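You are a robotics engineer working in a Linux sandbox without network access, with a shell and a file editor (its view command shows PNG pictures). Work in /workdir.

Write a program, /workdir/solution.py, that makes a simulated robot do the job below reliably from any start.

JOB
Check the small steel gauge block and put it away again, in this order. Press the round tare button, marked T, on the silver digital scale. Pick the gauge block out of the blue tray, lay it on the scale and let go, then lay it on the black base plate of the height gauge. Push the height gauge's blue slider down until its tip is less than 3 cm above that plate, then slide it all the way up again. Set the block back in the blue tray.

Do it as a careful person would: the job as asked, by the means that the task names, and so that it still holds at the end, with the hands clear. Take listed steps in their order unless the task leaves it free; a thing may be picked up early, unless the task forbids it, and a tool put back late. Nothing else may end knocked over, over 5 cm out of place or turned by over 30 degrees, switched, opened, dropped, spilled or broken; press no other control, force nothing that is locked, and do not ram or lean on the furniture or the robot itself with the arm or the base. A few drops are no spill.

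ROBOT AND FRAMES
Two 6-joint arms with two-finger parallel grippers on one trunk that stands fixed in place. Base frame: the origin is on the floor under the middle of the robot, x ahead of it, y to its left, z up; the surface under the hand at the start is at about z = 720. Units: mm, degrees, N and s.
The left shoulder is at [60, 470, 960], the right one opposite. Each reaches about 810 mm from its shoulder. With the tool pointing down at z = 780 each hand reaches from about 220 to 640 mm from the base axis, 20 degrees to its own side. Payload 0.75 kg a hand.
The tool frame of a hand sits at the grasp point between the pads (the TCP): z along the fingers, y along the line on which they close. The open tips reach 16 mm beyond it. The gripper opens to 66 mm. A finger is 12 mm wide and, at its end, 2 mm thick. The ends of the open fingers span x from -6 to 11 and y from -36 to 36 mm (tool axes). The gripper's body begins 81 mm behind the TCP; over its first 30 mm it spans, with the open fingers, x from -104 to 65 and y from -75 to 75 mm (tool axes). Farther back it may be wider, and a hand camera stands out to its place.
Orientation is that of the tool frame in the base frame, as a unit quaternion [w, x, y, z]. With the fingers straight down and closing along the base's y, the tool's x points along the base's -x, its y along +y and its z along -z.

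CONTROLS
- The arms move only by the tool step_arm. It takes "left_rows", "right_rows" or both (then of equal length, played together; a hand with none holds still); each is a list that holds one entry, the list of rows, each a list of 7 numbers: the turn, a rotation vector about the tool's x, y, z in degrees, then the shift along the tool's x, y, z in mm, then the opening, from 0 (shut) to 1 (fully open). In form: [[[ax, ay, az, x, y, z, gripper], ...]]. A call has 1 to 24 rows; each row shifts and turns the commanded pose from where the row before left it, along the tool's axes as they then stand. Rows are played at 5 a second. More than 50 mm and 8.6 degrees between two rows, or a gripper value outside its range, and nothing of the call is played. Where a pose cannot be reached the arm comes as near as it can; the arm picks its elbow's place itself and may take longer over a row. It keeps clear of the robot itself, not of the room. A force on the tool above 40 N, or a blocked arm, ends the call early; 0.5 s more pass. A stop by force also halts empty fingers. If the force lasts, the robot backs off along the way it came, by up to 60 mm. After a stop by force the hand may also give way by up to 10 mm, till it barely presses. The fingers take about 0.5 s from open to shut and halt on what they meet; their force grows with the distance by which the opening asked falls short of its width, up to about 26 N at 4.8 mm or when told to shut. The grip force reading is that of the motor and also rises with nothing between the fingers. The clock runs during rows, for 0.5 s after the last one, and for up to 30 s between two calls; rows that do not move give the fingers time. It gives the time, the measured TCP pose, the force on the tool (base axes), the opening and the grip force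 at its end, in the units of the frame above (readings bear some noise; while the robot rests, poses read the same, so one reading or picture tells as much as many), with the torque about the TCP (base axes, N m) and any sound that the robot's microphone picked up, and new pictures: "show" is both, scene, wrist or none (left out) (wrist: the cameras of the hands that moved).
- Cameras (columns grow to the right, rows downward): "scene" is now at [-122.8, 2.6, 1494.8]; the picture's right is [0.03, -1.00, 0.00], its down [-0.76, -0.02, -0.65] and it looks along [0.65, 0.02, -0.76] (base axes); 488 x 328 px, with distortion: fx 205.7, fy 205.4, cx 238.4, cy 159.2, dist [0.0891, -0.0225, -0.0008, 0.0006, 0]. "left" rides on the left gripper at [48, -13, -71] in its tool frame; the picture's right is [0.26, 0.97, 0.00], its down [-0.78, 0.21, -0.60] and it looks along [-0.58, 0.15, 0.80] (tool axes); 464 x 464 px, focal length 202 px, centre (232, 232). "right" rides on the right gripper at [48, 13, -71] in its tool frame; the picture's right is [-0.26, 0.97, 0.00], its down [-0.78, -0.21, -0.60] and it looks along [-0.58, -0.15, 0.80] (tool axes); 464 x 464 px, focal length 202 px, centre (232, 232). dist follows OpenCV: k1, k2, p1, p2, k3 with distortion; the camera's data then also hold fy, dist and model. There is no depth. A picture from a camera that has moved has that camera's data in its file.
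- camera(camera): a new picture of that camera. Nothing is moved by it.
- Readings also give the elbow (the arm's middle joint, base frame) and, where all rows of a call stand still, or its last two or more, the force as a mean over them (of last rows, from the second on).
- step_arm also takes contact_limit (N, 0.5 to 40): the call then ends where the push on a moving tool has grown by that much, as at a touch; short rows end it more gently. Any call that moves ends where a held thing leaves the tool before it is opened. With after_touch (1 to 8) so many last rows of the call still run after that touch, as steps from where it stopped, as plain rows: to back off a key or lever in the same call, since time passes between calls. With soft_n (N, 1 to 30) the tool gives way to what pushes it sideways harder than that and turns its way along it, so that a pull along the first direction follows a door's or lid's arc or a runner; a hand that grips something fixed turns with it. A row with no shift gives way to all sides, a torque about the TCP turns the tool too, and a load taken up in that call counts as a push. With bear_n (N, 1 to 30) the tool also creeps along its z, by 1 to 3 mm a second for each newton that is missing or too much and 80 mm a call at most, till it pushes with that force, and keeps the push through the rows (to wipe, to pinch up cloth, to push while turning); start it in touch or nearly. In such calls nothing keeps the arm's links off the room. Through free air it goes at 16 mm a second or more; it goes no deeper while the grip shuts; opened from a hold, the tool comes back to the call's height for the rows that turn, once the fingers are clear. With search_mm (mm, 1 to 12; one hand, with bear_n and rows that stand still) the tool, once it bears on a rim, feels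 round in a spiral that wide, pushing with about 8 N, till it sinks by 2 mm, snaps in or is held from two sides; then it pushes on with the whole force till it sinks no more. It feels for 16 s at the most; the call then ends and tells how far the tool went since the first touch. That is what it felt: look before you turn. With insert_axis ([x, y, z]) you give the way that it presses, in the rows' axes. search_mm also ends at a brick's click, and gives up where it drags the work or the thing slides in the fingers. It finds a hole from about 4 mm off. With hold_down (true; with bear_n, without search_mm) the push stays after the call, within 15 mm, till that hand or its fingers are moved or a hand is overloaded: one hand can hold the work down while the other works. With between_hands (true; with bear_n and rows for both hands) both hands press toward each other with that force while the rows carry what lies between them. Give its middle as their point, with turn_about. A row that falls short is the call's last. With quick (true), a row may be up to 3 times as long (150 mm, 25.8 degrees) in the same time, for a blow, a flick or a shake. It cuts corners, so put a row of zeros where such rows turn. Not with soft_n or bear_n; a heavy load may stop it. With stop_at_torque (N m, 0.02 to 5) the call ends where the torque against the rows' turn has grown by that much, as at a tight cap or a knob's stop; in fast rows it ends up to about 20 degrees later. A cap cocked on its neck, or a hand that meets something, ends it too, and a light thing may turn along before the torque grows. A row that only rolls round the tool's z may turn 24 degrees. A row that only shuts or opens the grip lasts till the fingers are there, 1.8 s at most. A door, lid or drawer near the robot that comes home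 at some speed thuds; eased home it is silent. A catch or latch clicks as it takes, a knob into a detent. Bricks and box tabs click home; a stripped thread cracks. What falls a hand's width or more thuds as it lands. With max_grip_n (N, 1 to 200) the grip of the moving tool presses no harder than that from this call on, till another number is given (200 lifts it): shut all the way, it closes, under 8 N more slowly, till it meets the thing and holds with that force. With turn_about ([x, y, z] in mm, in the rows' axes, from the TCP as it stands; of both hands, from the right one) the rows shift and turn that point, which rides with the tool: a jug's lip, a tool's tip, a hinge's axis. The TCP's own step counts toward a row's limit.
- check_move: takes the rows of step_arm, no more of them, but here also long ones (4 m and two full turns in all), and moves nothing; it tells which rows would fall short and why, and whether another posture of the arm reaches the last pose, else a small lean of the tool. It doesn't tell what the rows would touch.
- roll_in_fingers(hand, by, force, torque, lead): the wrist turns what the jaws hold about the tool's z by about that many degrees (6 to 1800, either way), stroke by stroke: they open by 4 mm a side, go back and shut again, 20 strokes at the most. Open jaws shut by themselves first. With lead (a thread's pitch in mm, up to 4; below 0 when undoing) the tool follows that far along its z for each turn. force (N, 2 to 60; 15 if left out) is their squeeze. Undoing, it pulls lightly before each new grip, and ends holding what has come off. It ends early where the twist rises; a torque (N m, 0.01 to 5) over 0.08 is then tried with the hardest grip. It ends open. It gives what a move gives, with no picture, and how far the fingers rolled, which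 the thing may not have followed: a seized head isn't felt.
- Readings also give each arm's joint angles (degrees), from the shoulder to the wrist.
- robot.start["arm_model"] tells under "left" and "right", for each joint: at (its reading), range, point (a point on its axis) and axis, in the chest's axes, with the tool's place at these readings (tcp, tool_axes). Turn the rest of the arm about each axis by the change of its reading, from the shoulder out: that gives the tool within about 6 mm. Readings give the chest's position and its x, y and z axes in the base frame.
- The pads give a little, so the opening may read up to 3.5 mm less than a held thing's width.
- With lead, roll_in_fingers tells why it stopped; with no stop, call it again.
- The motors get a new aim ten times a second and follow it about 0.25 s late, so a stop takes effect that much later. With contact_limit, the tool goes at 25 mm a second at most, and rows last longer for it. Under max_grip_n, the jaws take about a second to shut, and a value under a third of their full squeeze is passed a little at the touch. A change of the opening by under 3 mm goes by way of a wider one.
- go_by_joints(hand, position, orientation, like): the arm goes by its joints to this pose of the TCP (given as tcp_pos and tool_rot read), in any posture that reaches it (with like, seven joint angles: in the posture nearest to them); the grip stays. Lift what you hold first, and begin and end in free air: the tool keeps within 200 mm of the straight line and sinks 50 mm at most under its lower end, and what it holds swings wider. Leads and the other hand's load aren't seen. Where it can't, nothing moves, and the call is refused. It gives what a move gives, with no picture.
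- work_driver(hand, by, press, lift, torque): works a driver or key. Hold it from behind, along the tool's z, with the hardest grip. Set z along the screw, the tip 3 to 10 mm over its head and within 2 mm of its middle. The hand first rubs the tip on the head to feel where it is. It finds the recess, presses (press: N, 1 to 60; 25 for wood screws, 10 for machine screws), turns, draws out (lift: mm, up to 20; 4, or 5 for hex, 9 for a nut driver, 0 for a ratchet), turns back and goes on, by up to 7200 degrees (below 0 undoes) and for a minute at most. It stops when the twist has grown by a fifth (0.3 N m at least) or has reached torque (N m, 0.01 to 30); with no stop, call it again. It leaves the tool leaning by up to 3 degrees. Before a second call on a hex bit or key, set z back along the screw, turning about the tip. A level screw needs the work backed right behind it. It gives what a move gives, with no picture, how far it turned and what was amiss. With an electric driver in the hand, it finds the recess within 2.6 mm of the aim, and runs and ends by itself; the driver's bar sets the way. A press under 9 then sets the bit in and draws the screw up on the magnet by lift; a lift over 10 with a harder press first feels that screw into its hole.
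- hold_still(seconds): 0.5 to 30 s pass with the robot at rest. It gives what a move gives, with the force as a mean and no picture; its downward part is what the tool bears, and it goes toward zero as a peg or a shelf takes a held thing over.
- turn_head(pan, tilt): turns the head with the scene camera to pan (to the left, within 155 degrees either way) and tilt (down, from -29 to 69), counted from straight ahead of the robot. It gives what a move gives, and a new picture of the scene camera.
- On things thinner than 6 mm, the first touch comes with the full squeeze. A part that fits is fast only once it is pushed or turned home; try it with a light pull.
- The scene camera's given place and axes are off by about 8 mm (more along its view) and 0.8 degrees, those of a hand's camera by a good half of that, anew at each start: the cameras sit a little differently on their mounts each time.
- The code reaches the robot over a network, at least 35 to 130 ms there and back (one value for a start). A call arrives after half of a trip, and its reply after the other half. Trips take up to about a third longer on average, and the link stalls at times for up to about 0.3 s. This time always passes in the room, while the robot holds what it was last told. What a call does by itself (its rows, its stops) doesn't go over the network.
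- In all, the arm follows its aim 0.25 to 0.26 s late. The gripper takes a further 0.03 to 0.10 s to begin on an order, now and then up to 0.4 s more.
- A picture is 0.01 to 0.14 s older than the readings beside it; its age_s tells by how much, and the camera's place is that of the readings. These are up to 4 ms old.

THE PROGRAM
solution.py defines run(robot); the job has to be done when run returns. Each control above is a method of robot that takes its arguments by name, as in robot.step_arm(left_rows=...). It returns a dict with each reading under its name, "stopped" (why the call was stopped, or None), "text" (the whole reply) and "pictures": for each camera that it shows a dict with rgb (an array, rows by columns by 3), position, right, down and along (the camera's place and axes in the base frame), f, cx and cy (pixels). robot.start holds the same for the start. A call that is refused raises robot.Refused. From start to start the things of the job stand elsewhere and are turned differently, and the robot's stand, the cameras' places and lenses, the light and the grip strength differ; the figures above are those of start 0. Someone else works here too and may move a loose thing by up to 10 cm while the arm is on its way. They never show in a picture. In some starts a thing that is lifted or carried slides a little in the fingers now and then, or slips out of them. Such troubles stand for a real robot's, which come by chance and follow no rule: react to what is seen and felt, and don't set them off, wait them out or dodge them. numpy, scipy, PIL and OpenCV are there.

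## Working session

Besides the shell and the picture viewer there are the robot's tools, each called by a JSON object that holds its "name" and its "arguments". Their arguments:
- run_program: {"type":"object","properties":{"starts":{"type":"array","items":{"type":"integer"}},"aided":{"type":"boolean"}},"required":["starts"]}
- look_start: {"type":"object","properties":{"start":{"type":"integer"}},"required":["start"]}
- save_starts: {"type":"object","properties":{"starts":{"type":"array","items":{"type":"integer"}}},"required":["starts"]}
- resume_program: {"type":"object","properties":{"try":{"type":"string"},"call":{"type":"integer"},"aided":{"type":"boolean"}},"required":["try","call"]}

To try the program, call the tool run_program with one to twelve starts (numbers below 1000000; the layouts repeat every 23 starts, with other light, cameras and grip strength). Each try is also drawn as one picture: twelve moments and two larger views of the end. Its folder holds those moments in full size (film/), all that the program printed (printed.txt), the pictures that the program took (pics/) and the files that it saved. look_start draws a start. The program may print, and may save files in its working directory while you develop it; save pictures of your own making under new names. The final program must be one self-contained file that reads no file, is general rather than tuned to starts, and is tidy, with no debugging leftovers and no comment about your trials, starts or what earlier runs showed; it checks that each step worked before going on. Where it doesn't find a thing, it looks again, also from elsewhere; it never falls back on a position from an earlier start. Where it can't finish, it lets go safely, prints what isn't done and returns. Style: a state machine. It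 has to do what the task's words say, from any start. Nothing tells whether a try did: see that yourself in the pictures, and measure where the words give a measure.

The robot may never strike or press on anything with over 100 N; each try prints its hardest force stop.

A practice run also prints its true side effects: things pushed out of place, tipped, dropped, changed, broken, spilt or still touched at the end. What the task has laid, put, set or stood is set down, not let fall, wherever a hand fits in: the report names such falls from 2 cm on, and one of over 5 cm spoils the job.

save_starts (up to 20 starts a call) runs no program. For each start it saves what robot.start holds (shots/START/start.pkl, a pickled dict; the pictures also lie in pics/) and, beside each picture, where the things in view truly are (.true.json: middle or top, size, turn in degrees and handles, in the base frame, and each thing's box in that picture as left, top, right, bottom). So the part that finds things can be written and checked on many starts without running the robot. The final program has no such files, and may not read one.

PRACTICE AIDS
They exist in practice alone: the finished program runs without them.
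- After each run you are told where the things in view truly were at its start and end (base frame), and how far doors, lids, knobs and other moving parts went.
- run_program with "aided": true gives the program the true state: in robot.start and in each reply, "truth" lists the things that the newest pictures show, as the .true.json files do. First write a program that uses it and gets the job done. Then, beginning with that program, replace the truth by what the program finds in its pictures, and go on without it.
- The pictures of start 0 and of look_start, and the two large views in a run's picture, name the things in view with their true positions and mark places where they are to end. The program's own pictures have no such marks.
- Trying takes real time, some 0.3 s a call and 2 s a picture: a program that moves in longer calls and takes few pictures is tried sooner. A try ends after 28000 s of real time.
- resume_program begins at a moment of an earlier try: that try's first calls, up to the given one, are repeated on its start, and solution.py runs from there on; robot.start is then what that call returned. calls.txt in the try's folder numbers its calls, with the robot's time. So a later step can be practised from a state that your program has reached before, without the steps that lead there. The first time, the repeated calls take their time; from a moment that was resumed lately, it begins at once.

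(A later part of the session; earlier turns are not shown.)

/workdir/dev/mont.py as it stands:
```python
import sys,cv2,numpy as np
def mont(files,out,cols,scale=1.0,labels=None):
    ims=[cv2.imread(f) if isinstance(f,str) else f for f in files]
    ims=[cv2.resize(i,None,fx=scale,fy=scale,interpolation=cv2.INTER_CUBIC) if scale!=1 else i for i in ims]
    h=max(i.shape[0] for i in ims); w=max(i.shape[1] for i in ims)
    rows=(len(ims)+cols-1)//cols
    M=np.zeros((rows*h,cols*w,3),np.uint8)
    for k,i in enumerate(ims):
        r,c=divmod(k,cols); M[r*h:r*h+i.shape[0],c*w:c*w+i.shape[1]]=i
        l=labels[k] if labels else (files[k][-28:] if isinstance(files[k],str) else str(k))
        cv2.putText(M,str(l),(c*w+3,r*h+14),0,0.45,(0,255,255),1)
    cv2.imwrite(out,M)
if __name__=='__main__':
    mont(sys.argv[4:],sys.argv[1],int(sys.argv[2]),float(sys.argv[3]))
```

View /workdir/v/a.png

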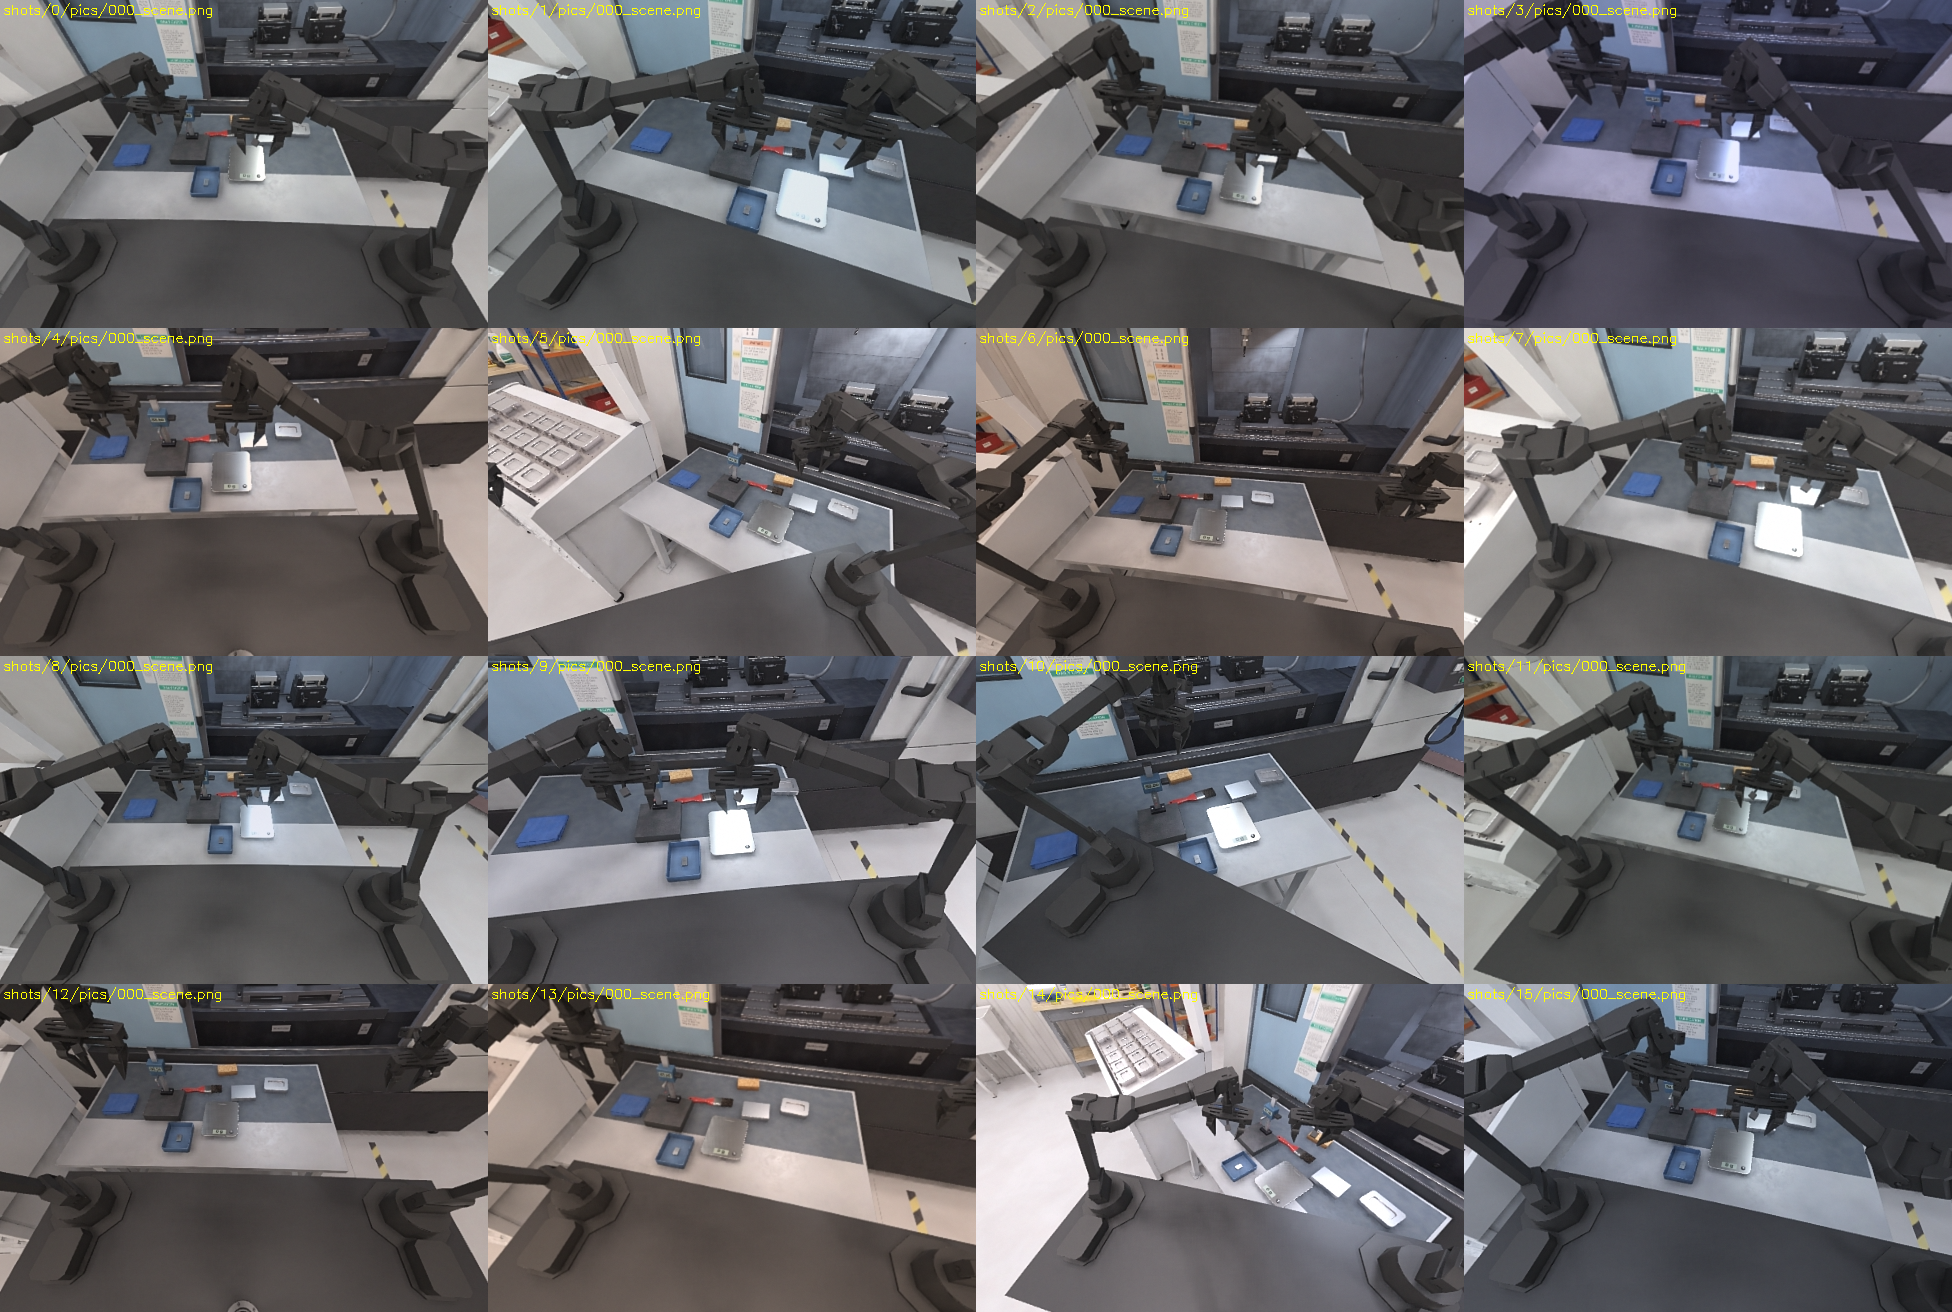

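View /workdir/v/b.png

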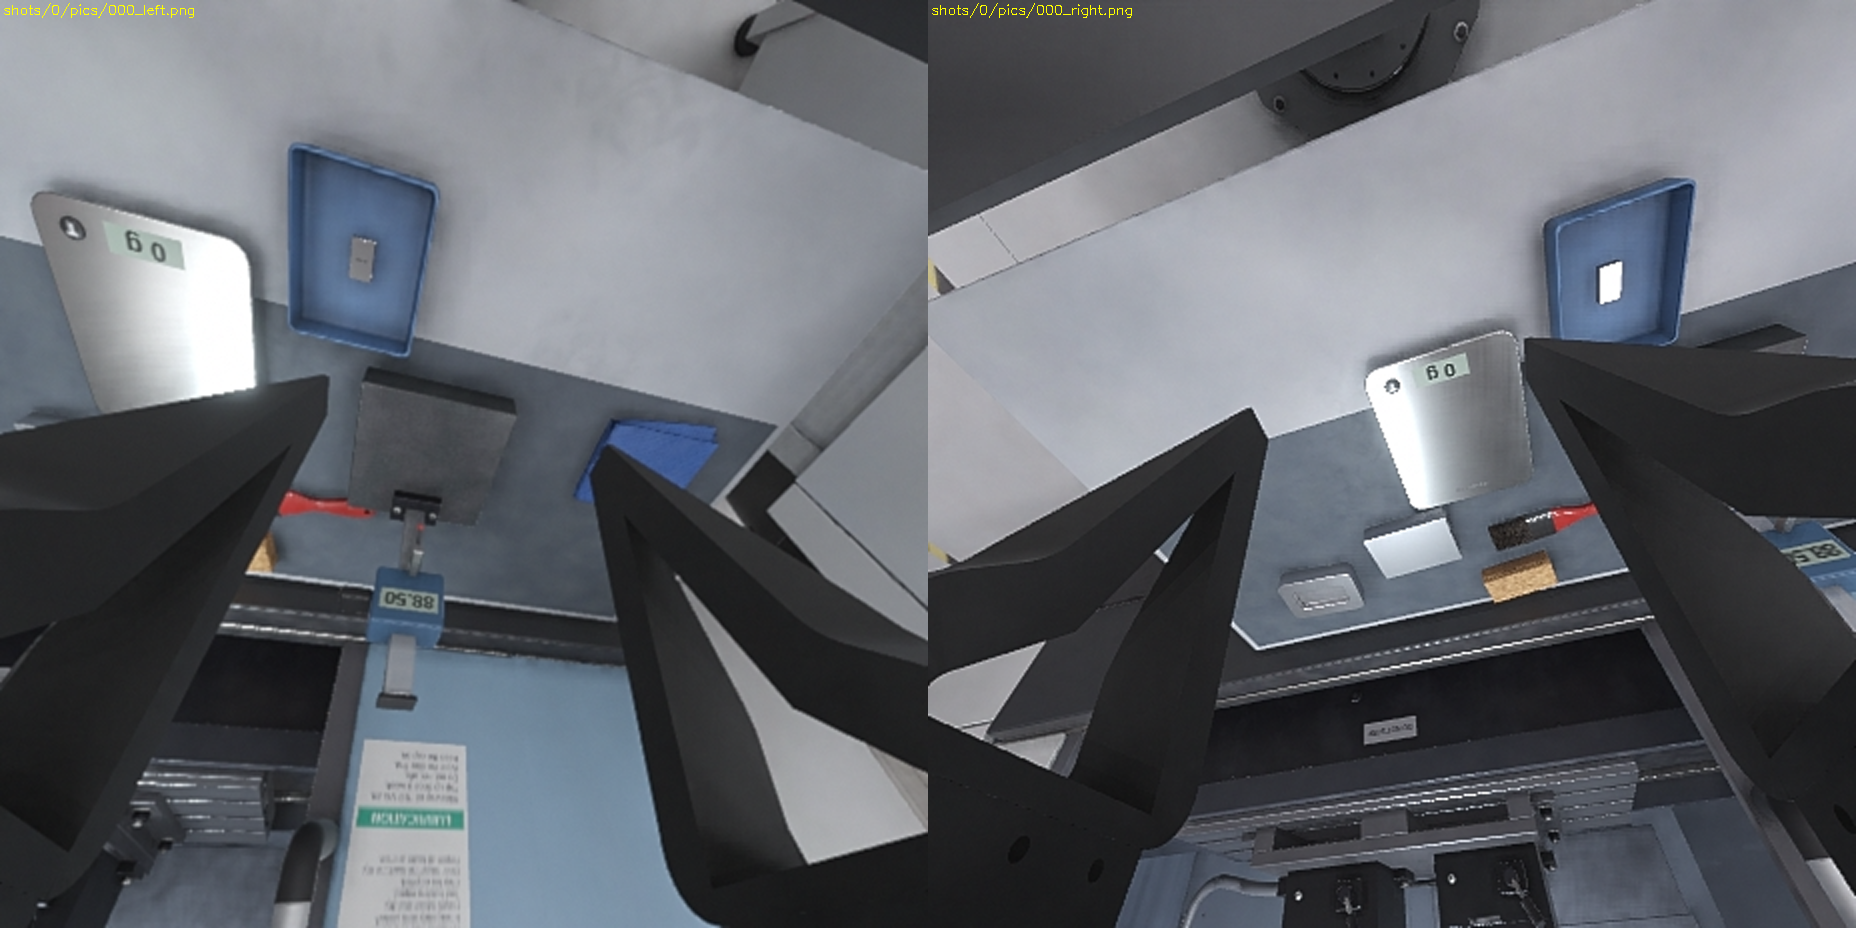

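```bash
cd /workdir; cat > dev/base0.py <<'E'
import math, pickle, time
import numpy as np
from scipy.spatial.transform import Rotation as Rot

def quat2R(q): return Rot.from_quat([q[1],q[2],q[3],q[0]]).as_matrix()
def R2quat(R):
    x,y,z,w=Rot.from_matrix(R).as_quat(); return [float(w),float(x),float(y),float(z)]
def Rz(a): return Rot.from_euler('z',a,degrees=True).as_matrix()
def Ry(a): return Rot.from_euler('y',a,degrees=True).as_matrix()
def Rx(a): return Rot.from_euler('x',a,degrees=True).as_matrix()
DOWN=np.diag([-1.,1.,-1.])
def toolR(yaw,tilt,roll=0): return Rz(yaw)@Ry(-tilt)@DOWN@Rz(roll)
LOG=[]
class H:
    def __init__(s,robot,side):
        s.r=robot; s.side=side; s.last=robot.start; s.p,s.R=s.pose(); s.g=1.0
    def pose(s): return np.array(s.last[s.side+'_tcp_pos']),quat2R(s.last[s.side+'_tool_rot'])
    def rows(s,p,R,g=None,step=40,astep=7):
        if g is not None: s.g=g
        p=np.array(p,float)
        rv=Rot.from_matrix(s.R.T@R).as_rotvec()
        n=max(1,math.ceil(np.linalg.norm(p-s.p)/step),math.ceil(np.degrees(np.linalg.norm(rv))/astep))
        out=[]; Rc=s.R.copy(); d=(p-s.p)/n
        for i in range(n):
            out.append([*map(float,np.degrees(rv/n)),*map(float,Rc.T@d),s.g]); Rc=Rc@Rot.from_rotvec(rv/n).as_matrix()
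        s.p=p; s.R=R
        return out
    def go(s,p,R,g=None,show='wrist',step=40,still=2,tag='',**kw):
        rows=s.rows(p,R,g,step)+[[0,0,0,0,0,0,s.g]]*still
        while rows:
            a=dict(kw); a[s.side+'_rows']=[rows[:24]]; rows=rows[24:]
            if not rows and show: a['show']=show
            s.last=s.r.step_arm(**a)
        pp,RR=s.pose()
        print(tag,s.side,'t',s.last['t'],'cmd',s.p.round(1),'err',(pp-s.p).round(1),'rot',np.degrees(Rot.from_matrix(RR@s.R.T).as_rotvec()).round(1),'F',s.last[s.side+'_contact_force'],'w',s.last[s.side+'_grip_width'],s.last['stopped'],s.last[s.side+'_joint angles'])
        LOG.append((tag,s.side,s.p.copy(),s.R.copy(),s.last))
        return s.last
def dump(): pickle.dump(LOG,open('log.pkl','wb'))
E
cat > dev/e1.py <<'E'
def run(robot):
    L=H(robot,'left'); R=H(robot,'right')
    R.go([300,-300,1000],toolR(0,0),show=None)
    r=L.go([480,250,1000],toolR(0,10),show='both'); print(r['text'])
    L.go([500,250,900],toolR(0,30))
    L.go([540,250,880],toolR(0,40))
    L.go([540,250,830],toolR(0,45))
    L.go([480,300,900],toolR(-20,30))
    L.go([540,380,900],toolR(-50,30))
    L.go([620,400,880],toolR(-80,30),show='both')
    L.go([450,380,1000],toolR(-20,30))
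    R.go([480,0,950],toolR(50,30))
    R.go([560,110,900],toolR(60,45),show='both')
    R.go([400,-150,950],toolR(50,30))
    L.go([450,150,900],toolR(0,0),show='both')
    r=R.go([420,-100,900],toolR(90,45),show='both')
    L.go([450,150,900],toolR(0,0),g=0,show='both')
    r=robot.camera(camera='right'); print(r['text'])
    r=robot.check_move(left_rows=[[[0,0,0,-300,0,0,1]]]); print(r)
    dump()
E
cat dev/base0.py dev/e1.py > solution.py
```

```text
(no output)
```

{"name": "run_program", "arguments": {"starts": [0], "aided": true}}

```text
start 0: the program ran to its end; ended at 30 s after 17 calls; force stops 0; side effects: none; picture: runs/003_start0/film.png
truly, at the start (base frame, mm): digital scale tare button middle [432.0, -85.0, 739.0], slid to -0.0 (shut 0.0, open 2.0); gauge block middle [398.0, 150.0, 728.0], turned -90.0 degrees; digital scale pan top [536.0, -30.0, 738.0], turned -90.0 degrees; height gauge plate top [566.0, 250.0, 760.0], turned -90.0 degrees; gauge slider middle [653.0, 247.0, 908.0], slid to 1.5 (shut 0.0, open 90.0); parts tray top [398.0, 150.0, 724.0], turned 0.0 degrees; parts tray middle [398.0, 150.0, 737.0], turned 0.0 degrees; height gauge middle [593.0, 250.0, 858.0], turned -90.0 degrees; digital scale middle [518.0, -30.0, 729.0], turned -90.0 degrees
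truly, at the end (base frame, mm): digital scale tare button middle [432.0, -85.0, 739.0], slid to -0.0 (shut 0.0, open 2.0); gauge block middle [398.0, 150.0, 728.0], turned -90.0 degrees; digital scale pan top [536.0, -30.0, 738.0], turned -90.0 degrees; height gauge plate top [566.0, 250.0, 760.0], turned -90.0 degrees; gauge slider middle [653.0, 247.0, 908.0], slid to 1.5 (shut 0.0, open 90.0); parts tray top [398.0, 150.0, 724.0], turned 0.0 degrees; parts tray middle [398.0, 150.0, 737.0], turned 0.0 degrees; height gauge middle [593.0, 250.0, 858.0], turned -90.0 degrees; digital scale middle [518.0, -30.0, 729.0], turned -90.0 degrees; chip brush middle [723.0, 90.0, 728.0], turned -84.0 degrees; aluminium blank middle [698.0, -135.0, 732.0], turned -87.0 degrees; wiping cloth middle [555.0, 530.0, 730.0], turned -87.0 degrees; sanding block middle [835.0, 10.0, 735.0], turned -82.0 degrees
truly, parts that move: digital scale tare button slides from 0 (shut) to 2 (open) mm: -0 at the start, -0 to -0 on the way, -0 at the end; gauge slider slides from 0 (shut) to 90 (open) mm: 1.5 at the start, 1.5 to 1.5 on the way, 1.5 at the end
md [ 420. -100.  900.] err [-37.3 -26.5  39. ] rot [-3.3  2.3 -2.9] F [-14.4, -7.1, -0.7] w 66.2 None [33.2, 12.9, 0.0, 107.3, 50.2, 46.1, -84.7]
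 left t 30.1 cmd [450. 150. 900.] err [-3.3  1.1  1.8] rot [ 0.2  0.1 -0.2] F [-15.6, 12.9, -1.4] w 0.1 None [39.5, 32.8, 0.0, 72.4, -0.1, 75.1, 39.3]
taken
{'stopped': None, 'text': 'left hand would fall short: row 1 (row 1: the arm is stretched; short by 197.0 mm and 0.0 degrees; no clear posture reaches the last pose from here)', 'left hand would fall short': 'row 1 (row 1: the arm is stretched; short by 197.0 mm and 0.0 degrees; no clear posture reaches the last pose from here)', 'truth': [{'name': 'digital scale tare button', 'centre': [432.0, -85.0, 739.0], 'handles': [[432.0, -85.0, 741.0]], 'moves': 'slides', 'axis': [0.0, 0.0, -1.0], 'now': -0.0, 'shut_open': [0.0, 2.0]}, {'name': 'gauge block', 'centre': [398.0, 150.0, 728.0], 'size': [20.0, 35.0, 9.0], 'yaw': -90.0, 'tilt': 0, 'foot_top_z': [724.0, 733.0]}, {'name': 'digital scale pan', 'top': [536.0, -30.0, 738.0], 'size': [146.0, 140.0], 'yaw': -90.0}, {'name': 'height gauge plate', 'top': [566.0, 250.0, 760.0], 'size': [150.0, 120.0], 'yaw': -90.0}, {'name': 'gauge slider', 'centre': [653.0, 247.0, 908.0], 'handles': [[654.0, 200.0, 908.0]], 'moves': 'slides', 'axis': [0.0, 0.0, -1.0], 'now': 1.5, 'shut_open': [0.0, 90.0]}, {'name': 'parts tray', 'top': [398.0, 150.0, 724.0], 'size': [139.0, 109.0], 'yaw': 0.0}, {'name': 'parts tray', 'centre': [398.0, 150.0, 737.0], 'size': [145.0, 115.0, 35.0], 'yaw': 0.0, 'tilt': 0, 'foot_top_z': [720.0, 755.0]}, {'name': 'height gauge', 'centre': [593.0, 250.0, 858.0], 'size': [170.0, 180.0, 276.0], 'yaw': -90.0, 'tilt': 0, 'foot_top_z': [720.0, 996.0]}, {'name': 'digital scale', 'centre': [518.0, -30.0, 729.0], 'size': [170.0, 220.0, 18.0], 'yaw': -90.0, 'tilt': 0, 'foot_top_z': [720.0, 738.0]}, {'name': 'chip brush', 'centre': [723.0, 90.0, 728.0], 'size': [220.0, 51.0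, 17.0], 'yaw': -84.0, 'tilt': 0, 'foot_top_z': [720.0, 737.0], 'handles': [[716.0, 154.0, 728.0]]}, {'name': 'aluminium blank', 'centre': [698.0, -135.0, 732.0], 'size': [125.0, 96.0, 25.0], 'yaw': -87.0, 'tilt': 0, 'foot_top_z': [720.0, 745.0]}, {'name': 'wiping cloth', 'centre': [555.0, 530.0, 730.0], 'size': [146.0, 146.0, 20.0], 'yaw': -87.0, 'tilt': 0, 'foot_top_z': [719.0, 741.0]}, {'name': 'sanding block', 'centre': [835.0, 10.0, 735.0], 'size': [110.0, 62.0, 30.0], 'yaw': -82.0, 'tilt': 0, 'foot_top_z': [720.0, 750.0]}], 'pictures': {}}
```

```bash
cd /workdir; ls -R runs/003_start0 | head -80; cat runs/003_start0/calls.txt | cut -c1-200; cut -c1-260 runs/003_start0/printed.txt
```

```text
runs/003_start0:
calls.txt
film
film.png
log.pkl
pics
printed.txt
solution.py

runs/003_start0/film:
00_0s.png
01_4s.png
02_10s.png
03_10s.png
04_14s.png
05_20s.png
06_21s.png
07_26s.png
08_28s.png
09_28s.png
10_30s.png
11_30s.png

runs/003_start0/pics:
000_left.json
000_left.png
000_right.json
000_right.png
000_scene.json
000_scene.png
002_left.json
002_left.png
002_scene.json
002_scene.png
003_left.json
003_left.png
004_left.json
004_left.png
005_left.json
005_left.png
006_left.json
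006_left.png
008_left.json
008_left.png
009_left.json
009_left.png
009_scene.json
009_scene.png
010_left.json
010_left.png
011_right.json
011_right.png
013_right.json
013_right.png
013_scene.json
013_scene.png
014_right.json
014_right.png
015_left.json
015_left.png
015_scene.json
015_scene.png
016_right.json
016_right.png
016_scene.json
016_scene.png
017_left.json
017_left.png
017_scene.json
017_scene.png
018_right.json
018_right.png
1 2.4 s step_arm
2 4.1 s step_arm
3 5.7 s step_arm
4 7.1 s step_arm
5 8.5 s step_arm
6 10.2 s step_arm
7 12.2 s step_arm
8 14.2 s step_arm
9 16.9 s step_arm
10 19.7 s step_arm
11 21.0 s step_arm
12 23.7 s step_arm
13 26.1 s step_arm
14 28.5 s step_arm
15 30.1 s step_arm
16 30.1 s camera
17 30.2 s check_move
 right t 2.4 cmd [ 300. -300. 1000.] err [ 3.  -0.2 -3.4] rot [ 0.1  0.7 -0.2] F [10.7, 9.5, 3.5] w 66.2 None [34.6, -10.0, 0.0, 113.4, 0.5, 77.1, 34.6]
 left t 4.1 cmd [ 480.  250. 1000.] err [-0.8  1.3  0.8] rot [-0.3  0.6 -0.1] F [-15.0, 7.6, -5.0] w 65.9 None [29.4, 17.1, 0.0, 78.9, -4.4, 75.7, 30.0]
t: 4.1
left_tcp_pos: [479.2, 251.3, 1000.8]
left_tool_rot: [0.082, 0.001, 0.997, -0.003]
left_contact_force: [-15.0, 7.6, -5.0]
left_mean force: [-14.62, 7.52, -4.54]
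left_moment: [0.08, 0.29, 0.06]
left_grip_width: 65.9
left_finger_force: 0.0
left_joint angles: [29.4, 17.1, 0.0, 78.9, -4.4, 75.7, 30.0]
left_elbow: [187.6, 400.3, 1229.3]
right_tcp_pos: [302.8, -300.4, 996.4]
right_tool_rot: [-0.006, 0.002, 1.0, 0.001]
right_contact_force: [10.1, 7.7, 3.6]
right_mean force: [10.39, 8.53, 3.27]
right_moment: [-0.22, 0.21, -0.04]
right_grip_width: 66.2
right_finger_force: 0.1
right_joint angles: [34.6, -10.0, 0.0, 113.5, 0.5, 77.1, 34.6]
right_elbow: [63.1, -465.8, 1267.3]
left joints allow a turn about the tool's z of: [200.0, -140.0]
chest position: [-0.1, 0.1, 960.0]
chest axes: [[1.0, 0.0, 0.0], [0.0, 1.0, 0.0], [0.0, 0.0, 1.0]]
head pan, tilt: [1.7, 49.5]
 left t 5.7 cmd [500. 250. 900.] err [3.4 0.9 4. ] rot [-0.3 -0.3  0.2] F [2.9, -0.5, 5.9] w 65.9 None [32.5, 17.6, 0.0, 102.7, -26.9, 36.5, 51.2]
 left t 7.1 cmd [540. 250. 880.] err [-0.2 -2.1  3.9] rot [-0.2  0.  -0.2] F [-3.9, 0.5, 4.3] w 65.9 None [32.2, 23.0, 0.0, 102.9, -48.3, 26.8, 70.7]
 left t 8.5 cmd [540. 250. 830.] err [ 4.3 -0.2  6.1] rot [-0.6 -0.6  0.1] F [2.8, -1.7, 3.8] w 65.9 None [32.7, 29.3, 0.0, 107.0, -83.0, 22.7, 107.0]
 left t 10.2 cmd [480. 300. 900.] err [ 0.8 -3.6 -9.6] rot [ 0.   0.8 -0.1] F [11.8, -6.4, -5.6] w 65.9 None [22.9, 11.1, 0.0, 115.2, -2.9, 24.5, 5.2]
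 left t 12.2 cmd [540. 380. 900.] err [-3.4 -3.1  0.6] rot [-0.7  0.2 -0.3] F [-15.2, -1.2, -0.3] w 65.9 None [2.0, 19.2, 0.0, 101.1, 33.4, 44.0, -69.3]
 left t 14.2 cmd [620. 400. 880.] err [-1.5 -3.3 -0.5] rot [-0.5  0.3  0.1] F [-24.2, -1.2, -0.8] w 65.9 None [-2.8, 44.6, 0.0, 60.8, 31.6, 73.4, -91.4]
 left t 16.9 cmd [ 450.  380. 1000.] err [ 2.6  0.7 -2.8] rot [-0.5  0.8  0. ] F [14.2, -1.7, 0.0] w 65.9 None [10.1, -7.3, 0.0, 115.5, 8.0, 43.0, -14.2]
 right t 19.7 cmd [480.   0. 950.] err [-2.1 -2.4  1. ] rot [ 0.   0.2 -0.2] F [-17.6, -19.6, -3.9] w 66.2 None [47.8, 37.6, 0.0, 59.6, 1.4, 53.0, -2.5]
 right t 21.0 cmd [560. 110. 900.] err [-28.  -34.1  10.4] rot [-4.5  3.2 -3.3] F [-10.1, -10.9, 1.3] w 66.2 None [47.5, 66.6, 0.0, 15.7, 7.1, 58.9, -10.7]
 right t 23.7 cmd [ 400. -150.  950.] err [-35.6 -16.7  33.5] rot [-3.8  3.2 -2.8] F [11.2, 12.5, -0.3] w 66.2 None [44.3, 0.2, 0.0, 108.3, 1.7, 46.5, -3.9]
 left t 26.1 cmd [450. 150. 900.] err [-3.7  1.7  1.9] rot [ 0.  -0.2 -0.2] F [-15.3, 12.9, -2.7] w 65.9 None [39.5, 32.3, 0.0, 73.1, -0.1, 74.4, 39.3]
 right t 28.5 cmd [ 420. -100.  900.] err [-37.3 -26.5  39. ] rot [-3.3  2.3 -2.9] F [-14.4, -7.1, -0.7] w 66.2 None [33.2, 12.9, 0.0, 107.3, 50.2, 46.1, -84.7]
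 left t 30.1 cmd [450. 150. 900.] err [-3.3  1.1  1.8] rot [ 0.2  0.1 -0.2] F [-15.6, 12.9, -1.4] w 0.1 None [39.5, 32.8, 0.0, 72.4, -0.1, 75.1, 39.3]
taken
{'stopped': None, 'text': 'left hand would fall short: row 1 (row 1: the arm is stretched; short by 197.0 mm and 0.0 degrees; no clear posture reaches the last pose from here)', 'left hand would fall short': 'row 1 (row 1: the arm is stretched; short by 197.0 
```

View /workdir/runs/003_start0/film.png

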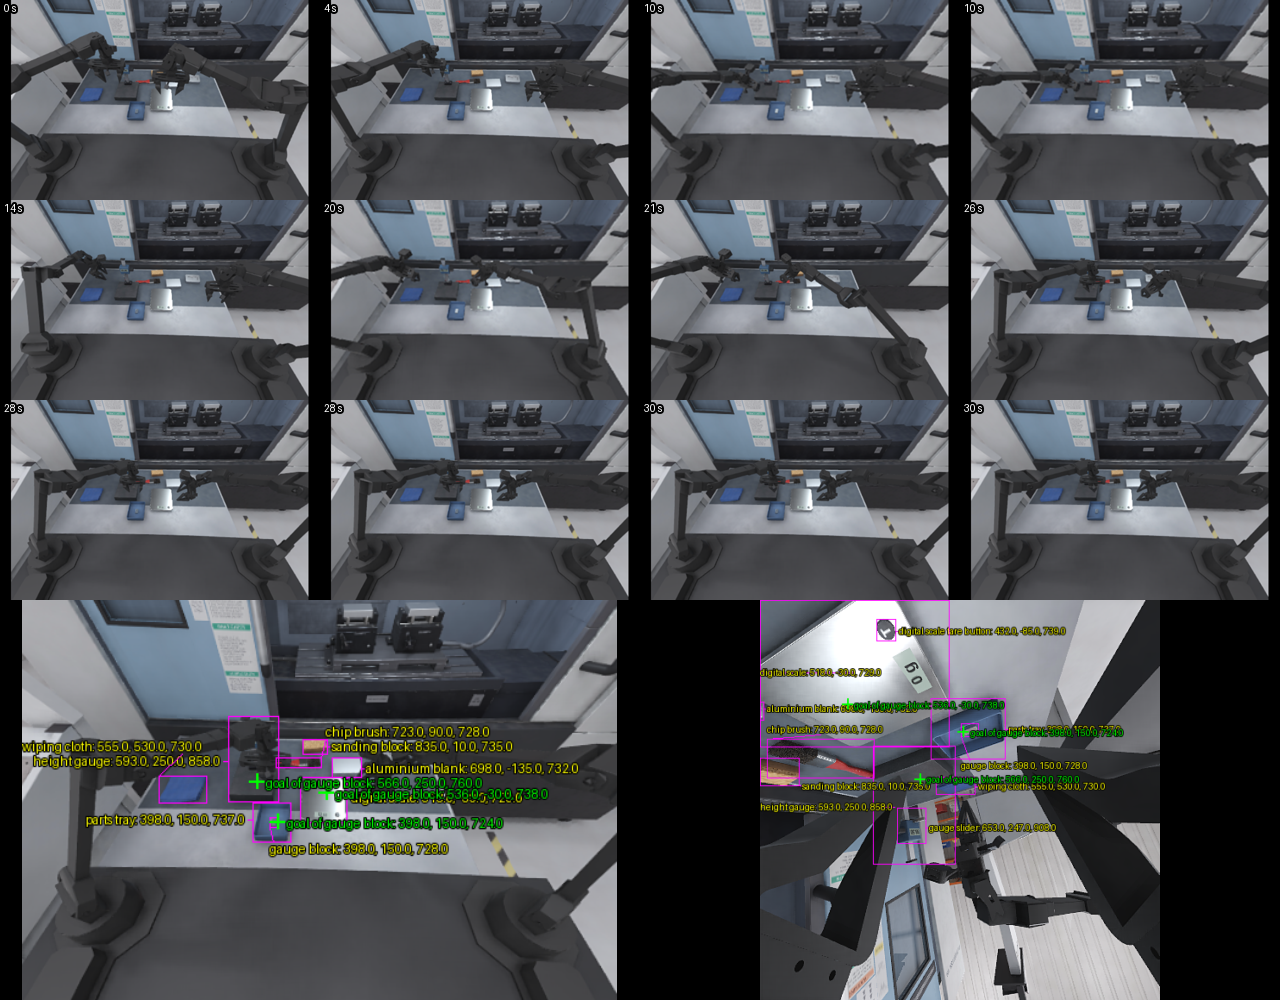

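```bash
cd /workdir; python3 - <<'E'
import sys; sys.path.insert(0,'dev')
from mont import *
P='runs/003_start0/pics/'
f=['002_left','003_left','004_left','005_left','008_left','009_left']
mont([cv2.imread(P+x+'.png')[::-1,::-1].copy() for x in f],'v/a.png',3,1.4,f)
f=['011_right','013_right','016_right','018_right','015_left','017_left']
mont([cv2.imread(P+x+'.png')[::-1,::-1].copy() for x in f],'v/b.png',3,1.4,f)
E
```

```text
(no output)
```

View /workdir/v/a.png

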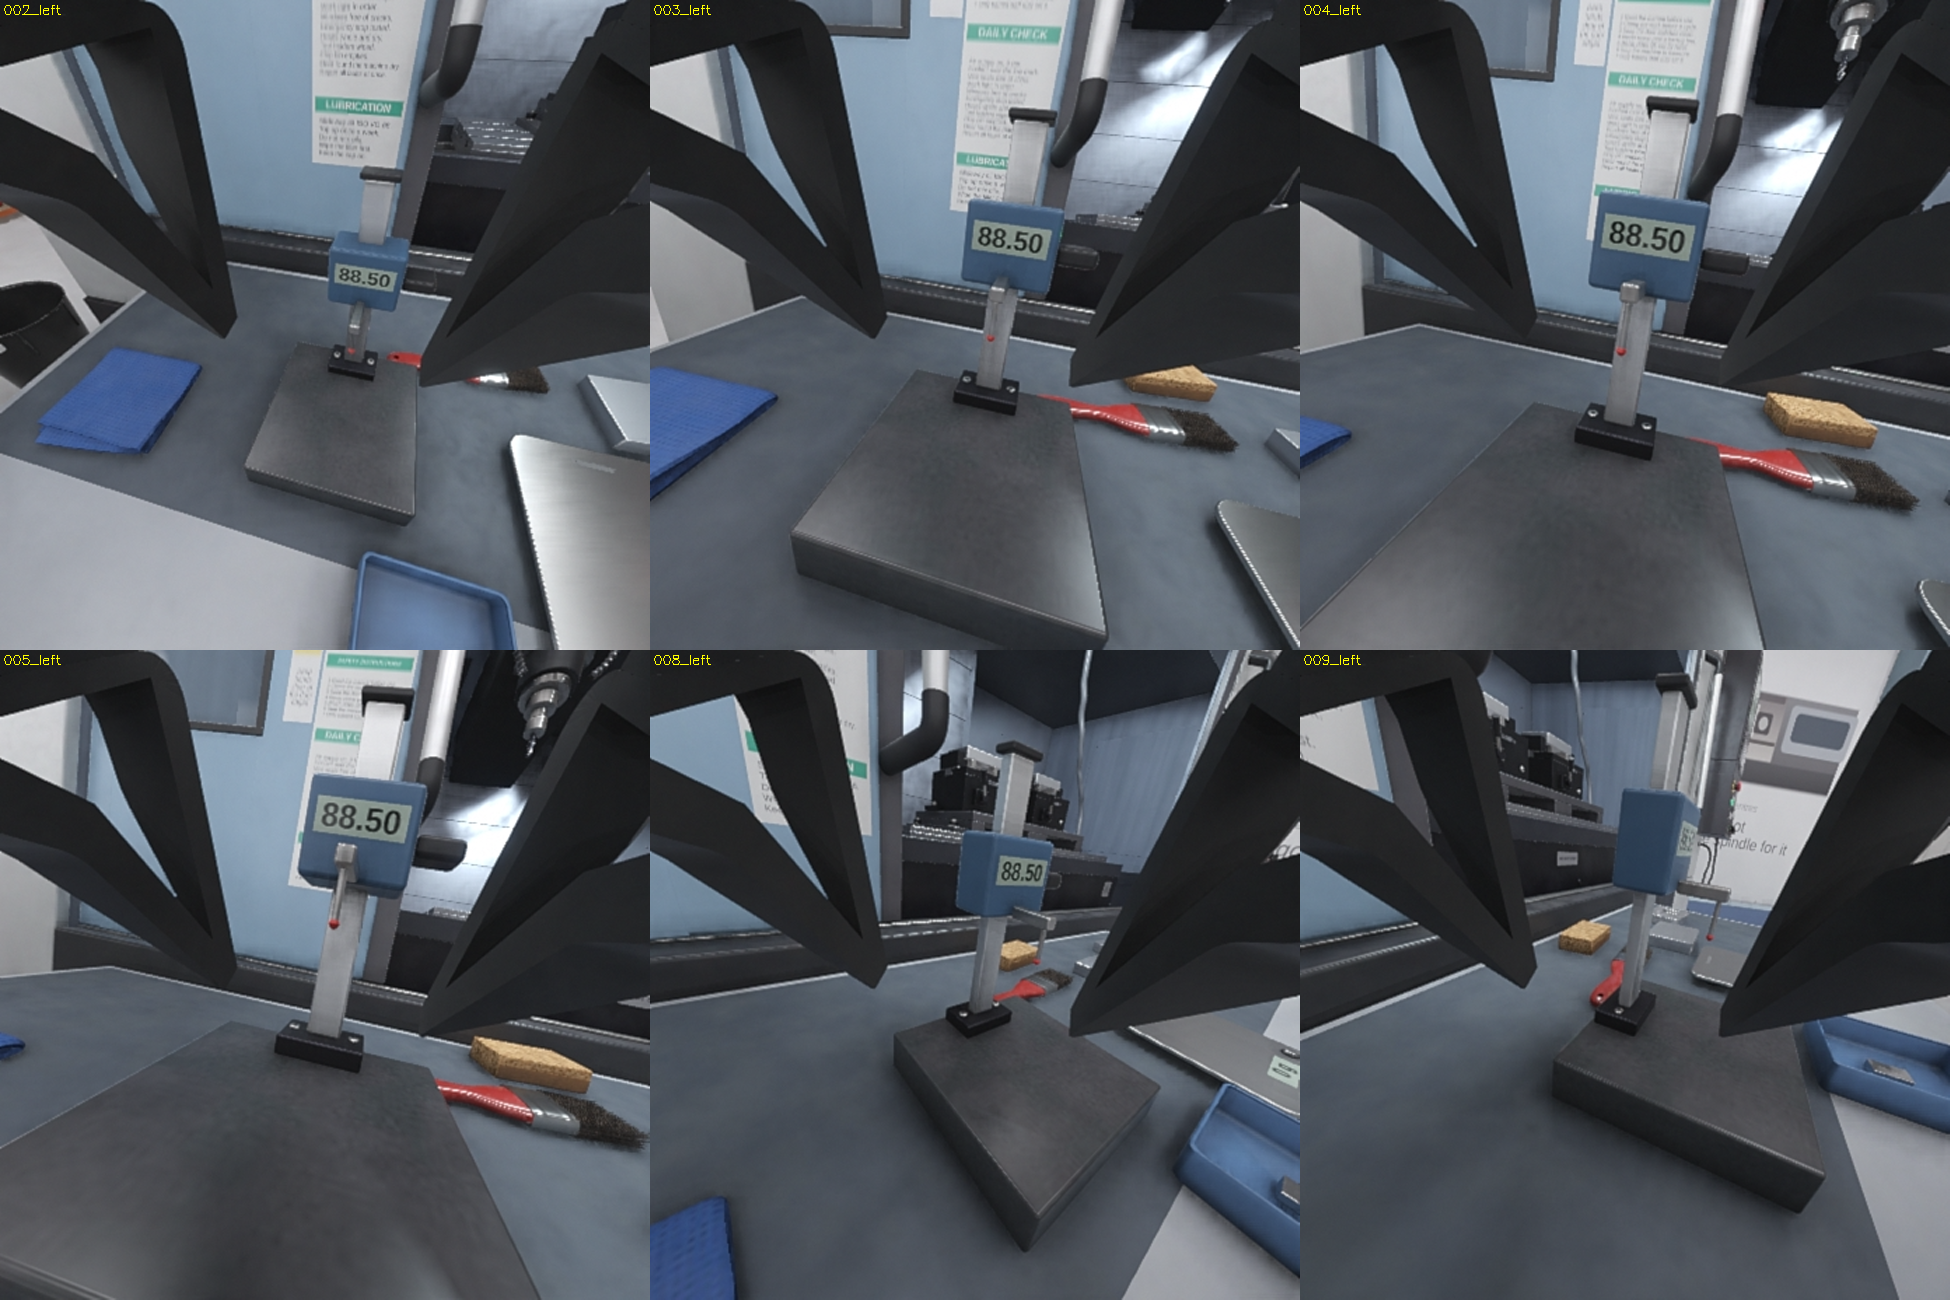

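View /workdir/v/b.png

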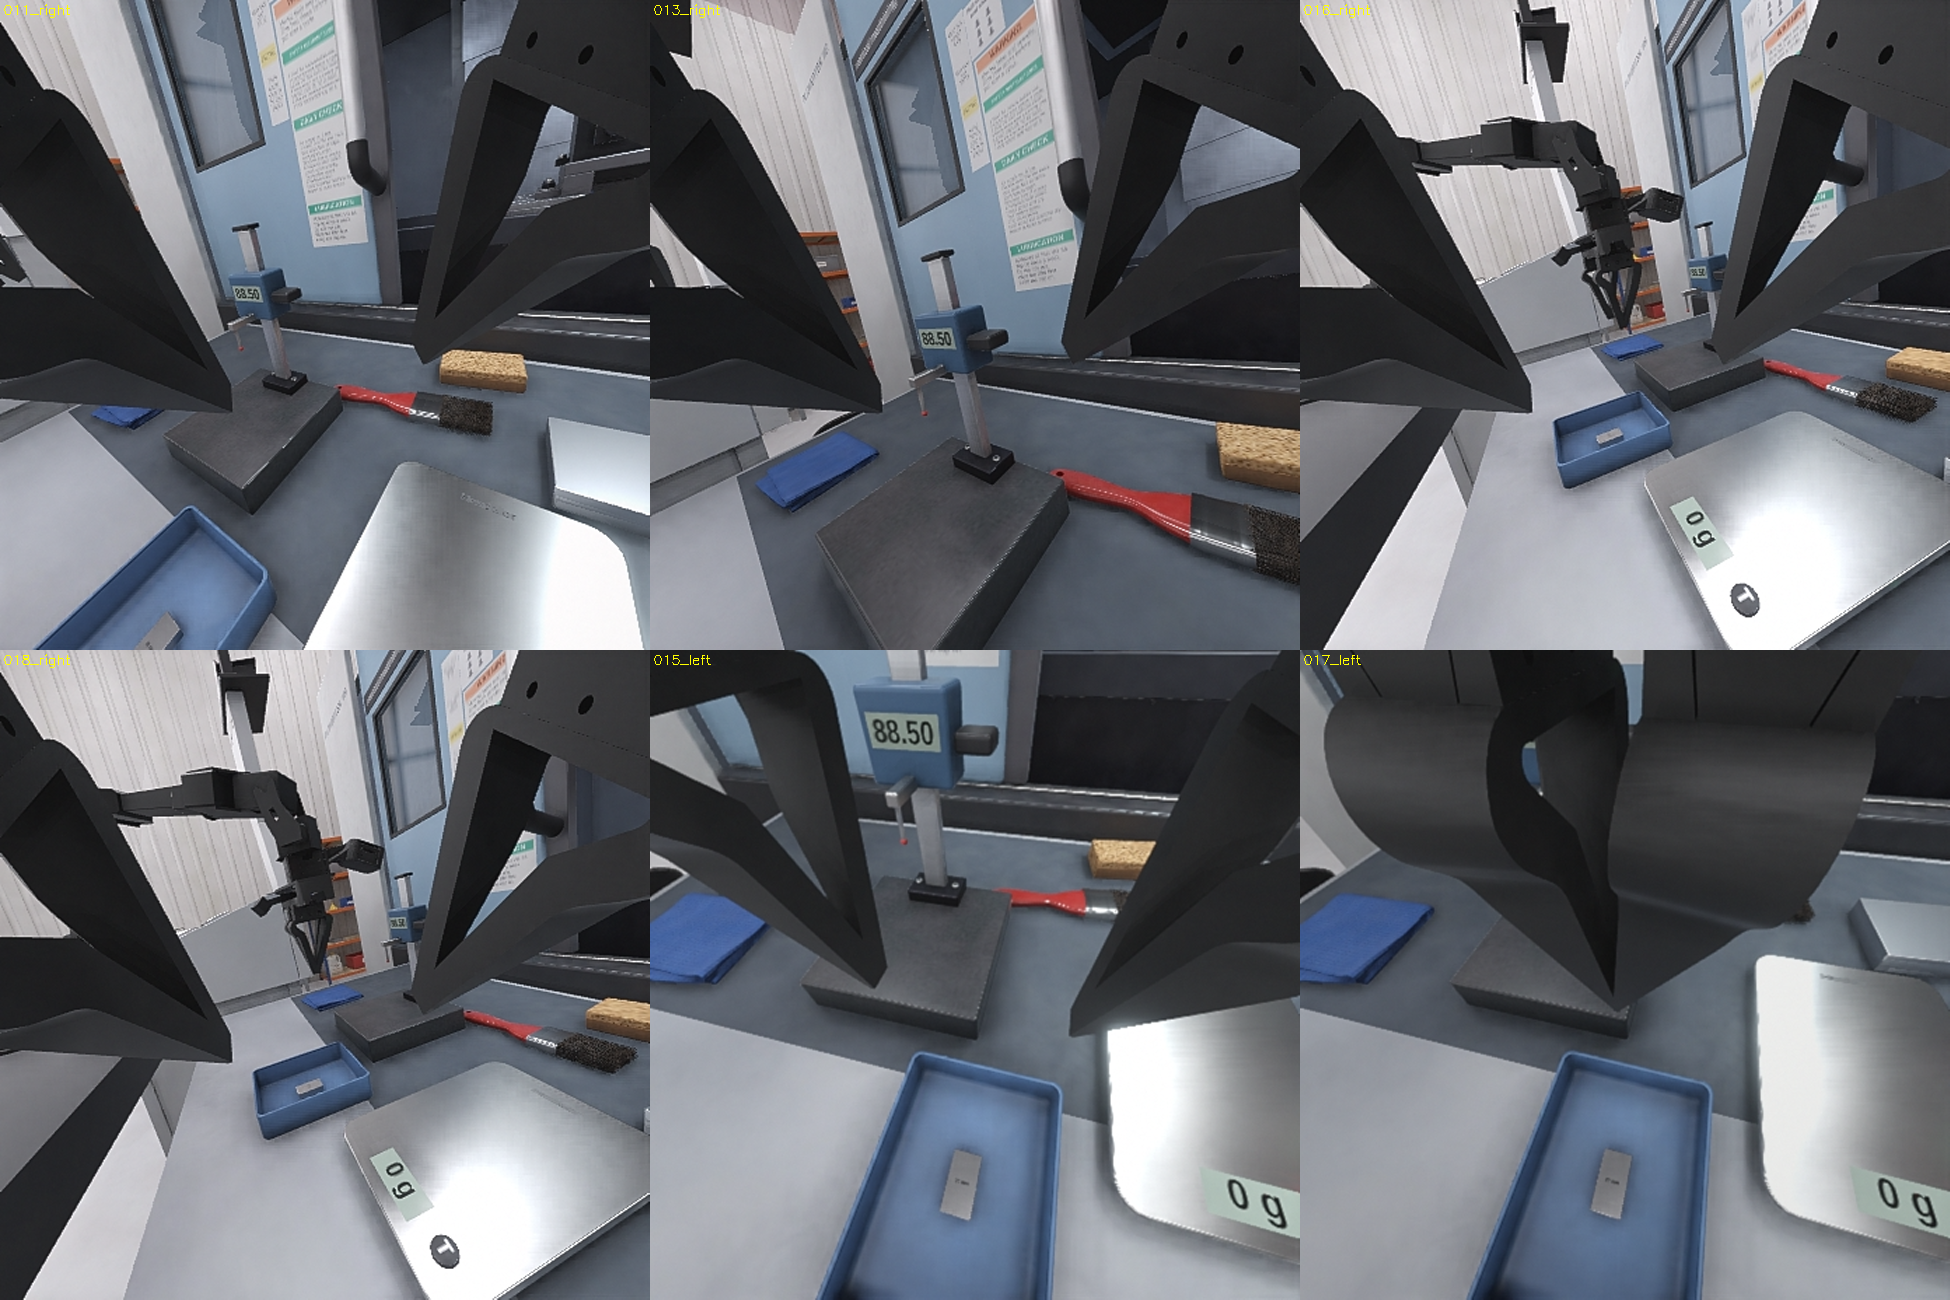

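```bash
cd /workdir; cat > dev/crop.py <<'E'
import cv2,numpy as np
def crop(f,x0,y0,x1,y1,s=5,flip=True,grid=10,gain=1.0):
    im=cv2.imread(f) if isinstance(f,str) else f
    if flip: im=im[::-1,::-1]
    c=im[y0:y1,x0:x1].astype(np.float32)
    c=(255*(c/255)**(1/gain)).astype(np.uint8)
    c=cv2.resize(c,None,fx=s,fy=s,interpolation=cv2.INTER_CUBIC)
    for x in range((x0//grid+1)*grid,x1,grid):
        X=int((x-x0+.5)*s); cv2.line(c,(X,0),(X,6),(0,255,255),1)
        if x%(2*grid)==0: cv2.putText(c,str(x),(X-12,30),0,0.4,(0,255,255),1)
    for y in range((y0//grid+1)*grid,y1,grid):
        Y=int((y-y0+.5)*s); cv2.line(c,(0,Y),(6,Y),(0,255,255),1)
        if y%(2*grid)==0: cv2.putText(c,str(y),(8,Y+4),0,0.4,(0,255,255),1)
    return c
E
python3 - <<'E'
import sys; sys.path.insert(0,'dev')
from mont import *
from crop import *
P='runs/003_start0/pics/'
mont([crop(P+'005_left.png',190,15,350,215,4,gain=1.4),crop(P+'013_right.png',160,160,320,360,4,gain=1.4),crop(P+'018_right.png',150,70,310,270,4,gain=2)],'v/a.png',3,1,['','',''])
E
```

```text
(no output)
```

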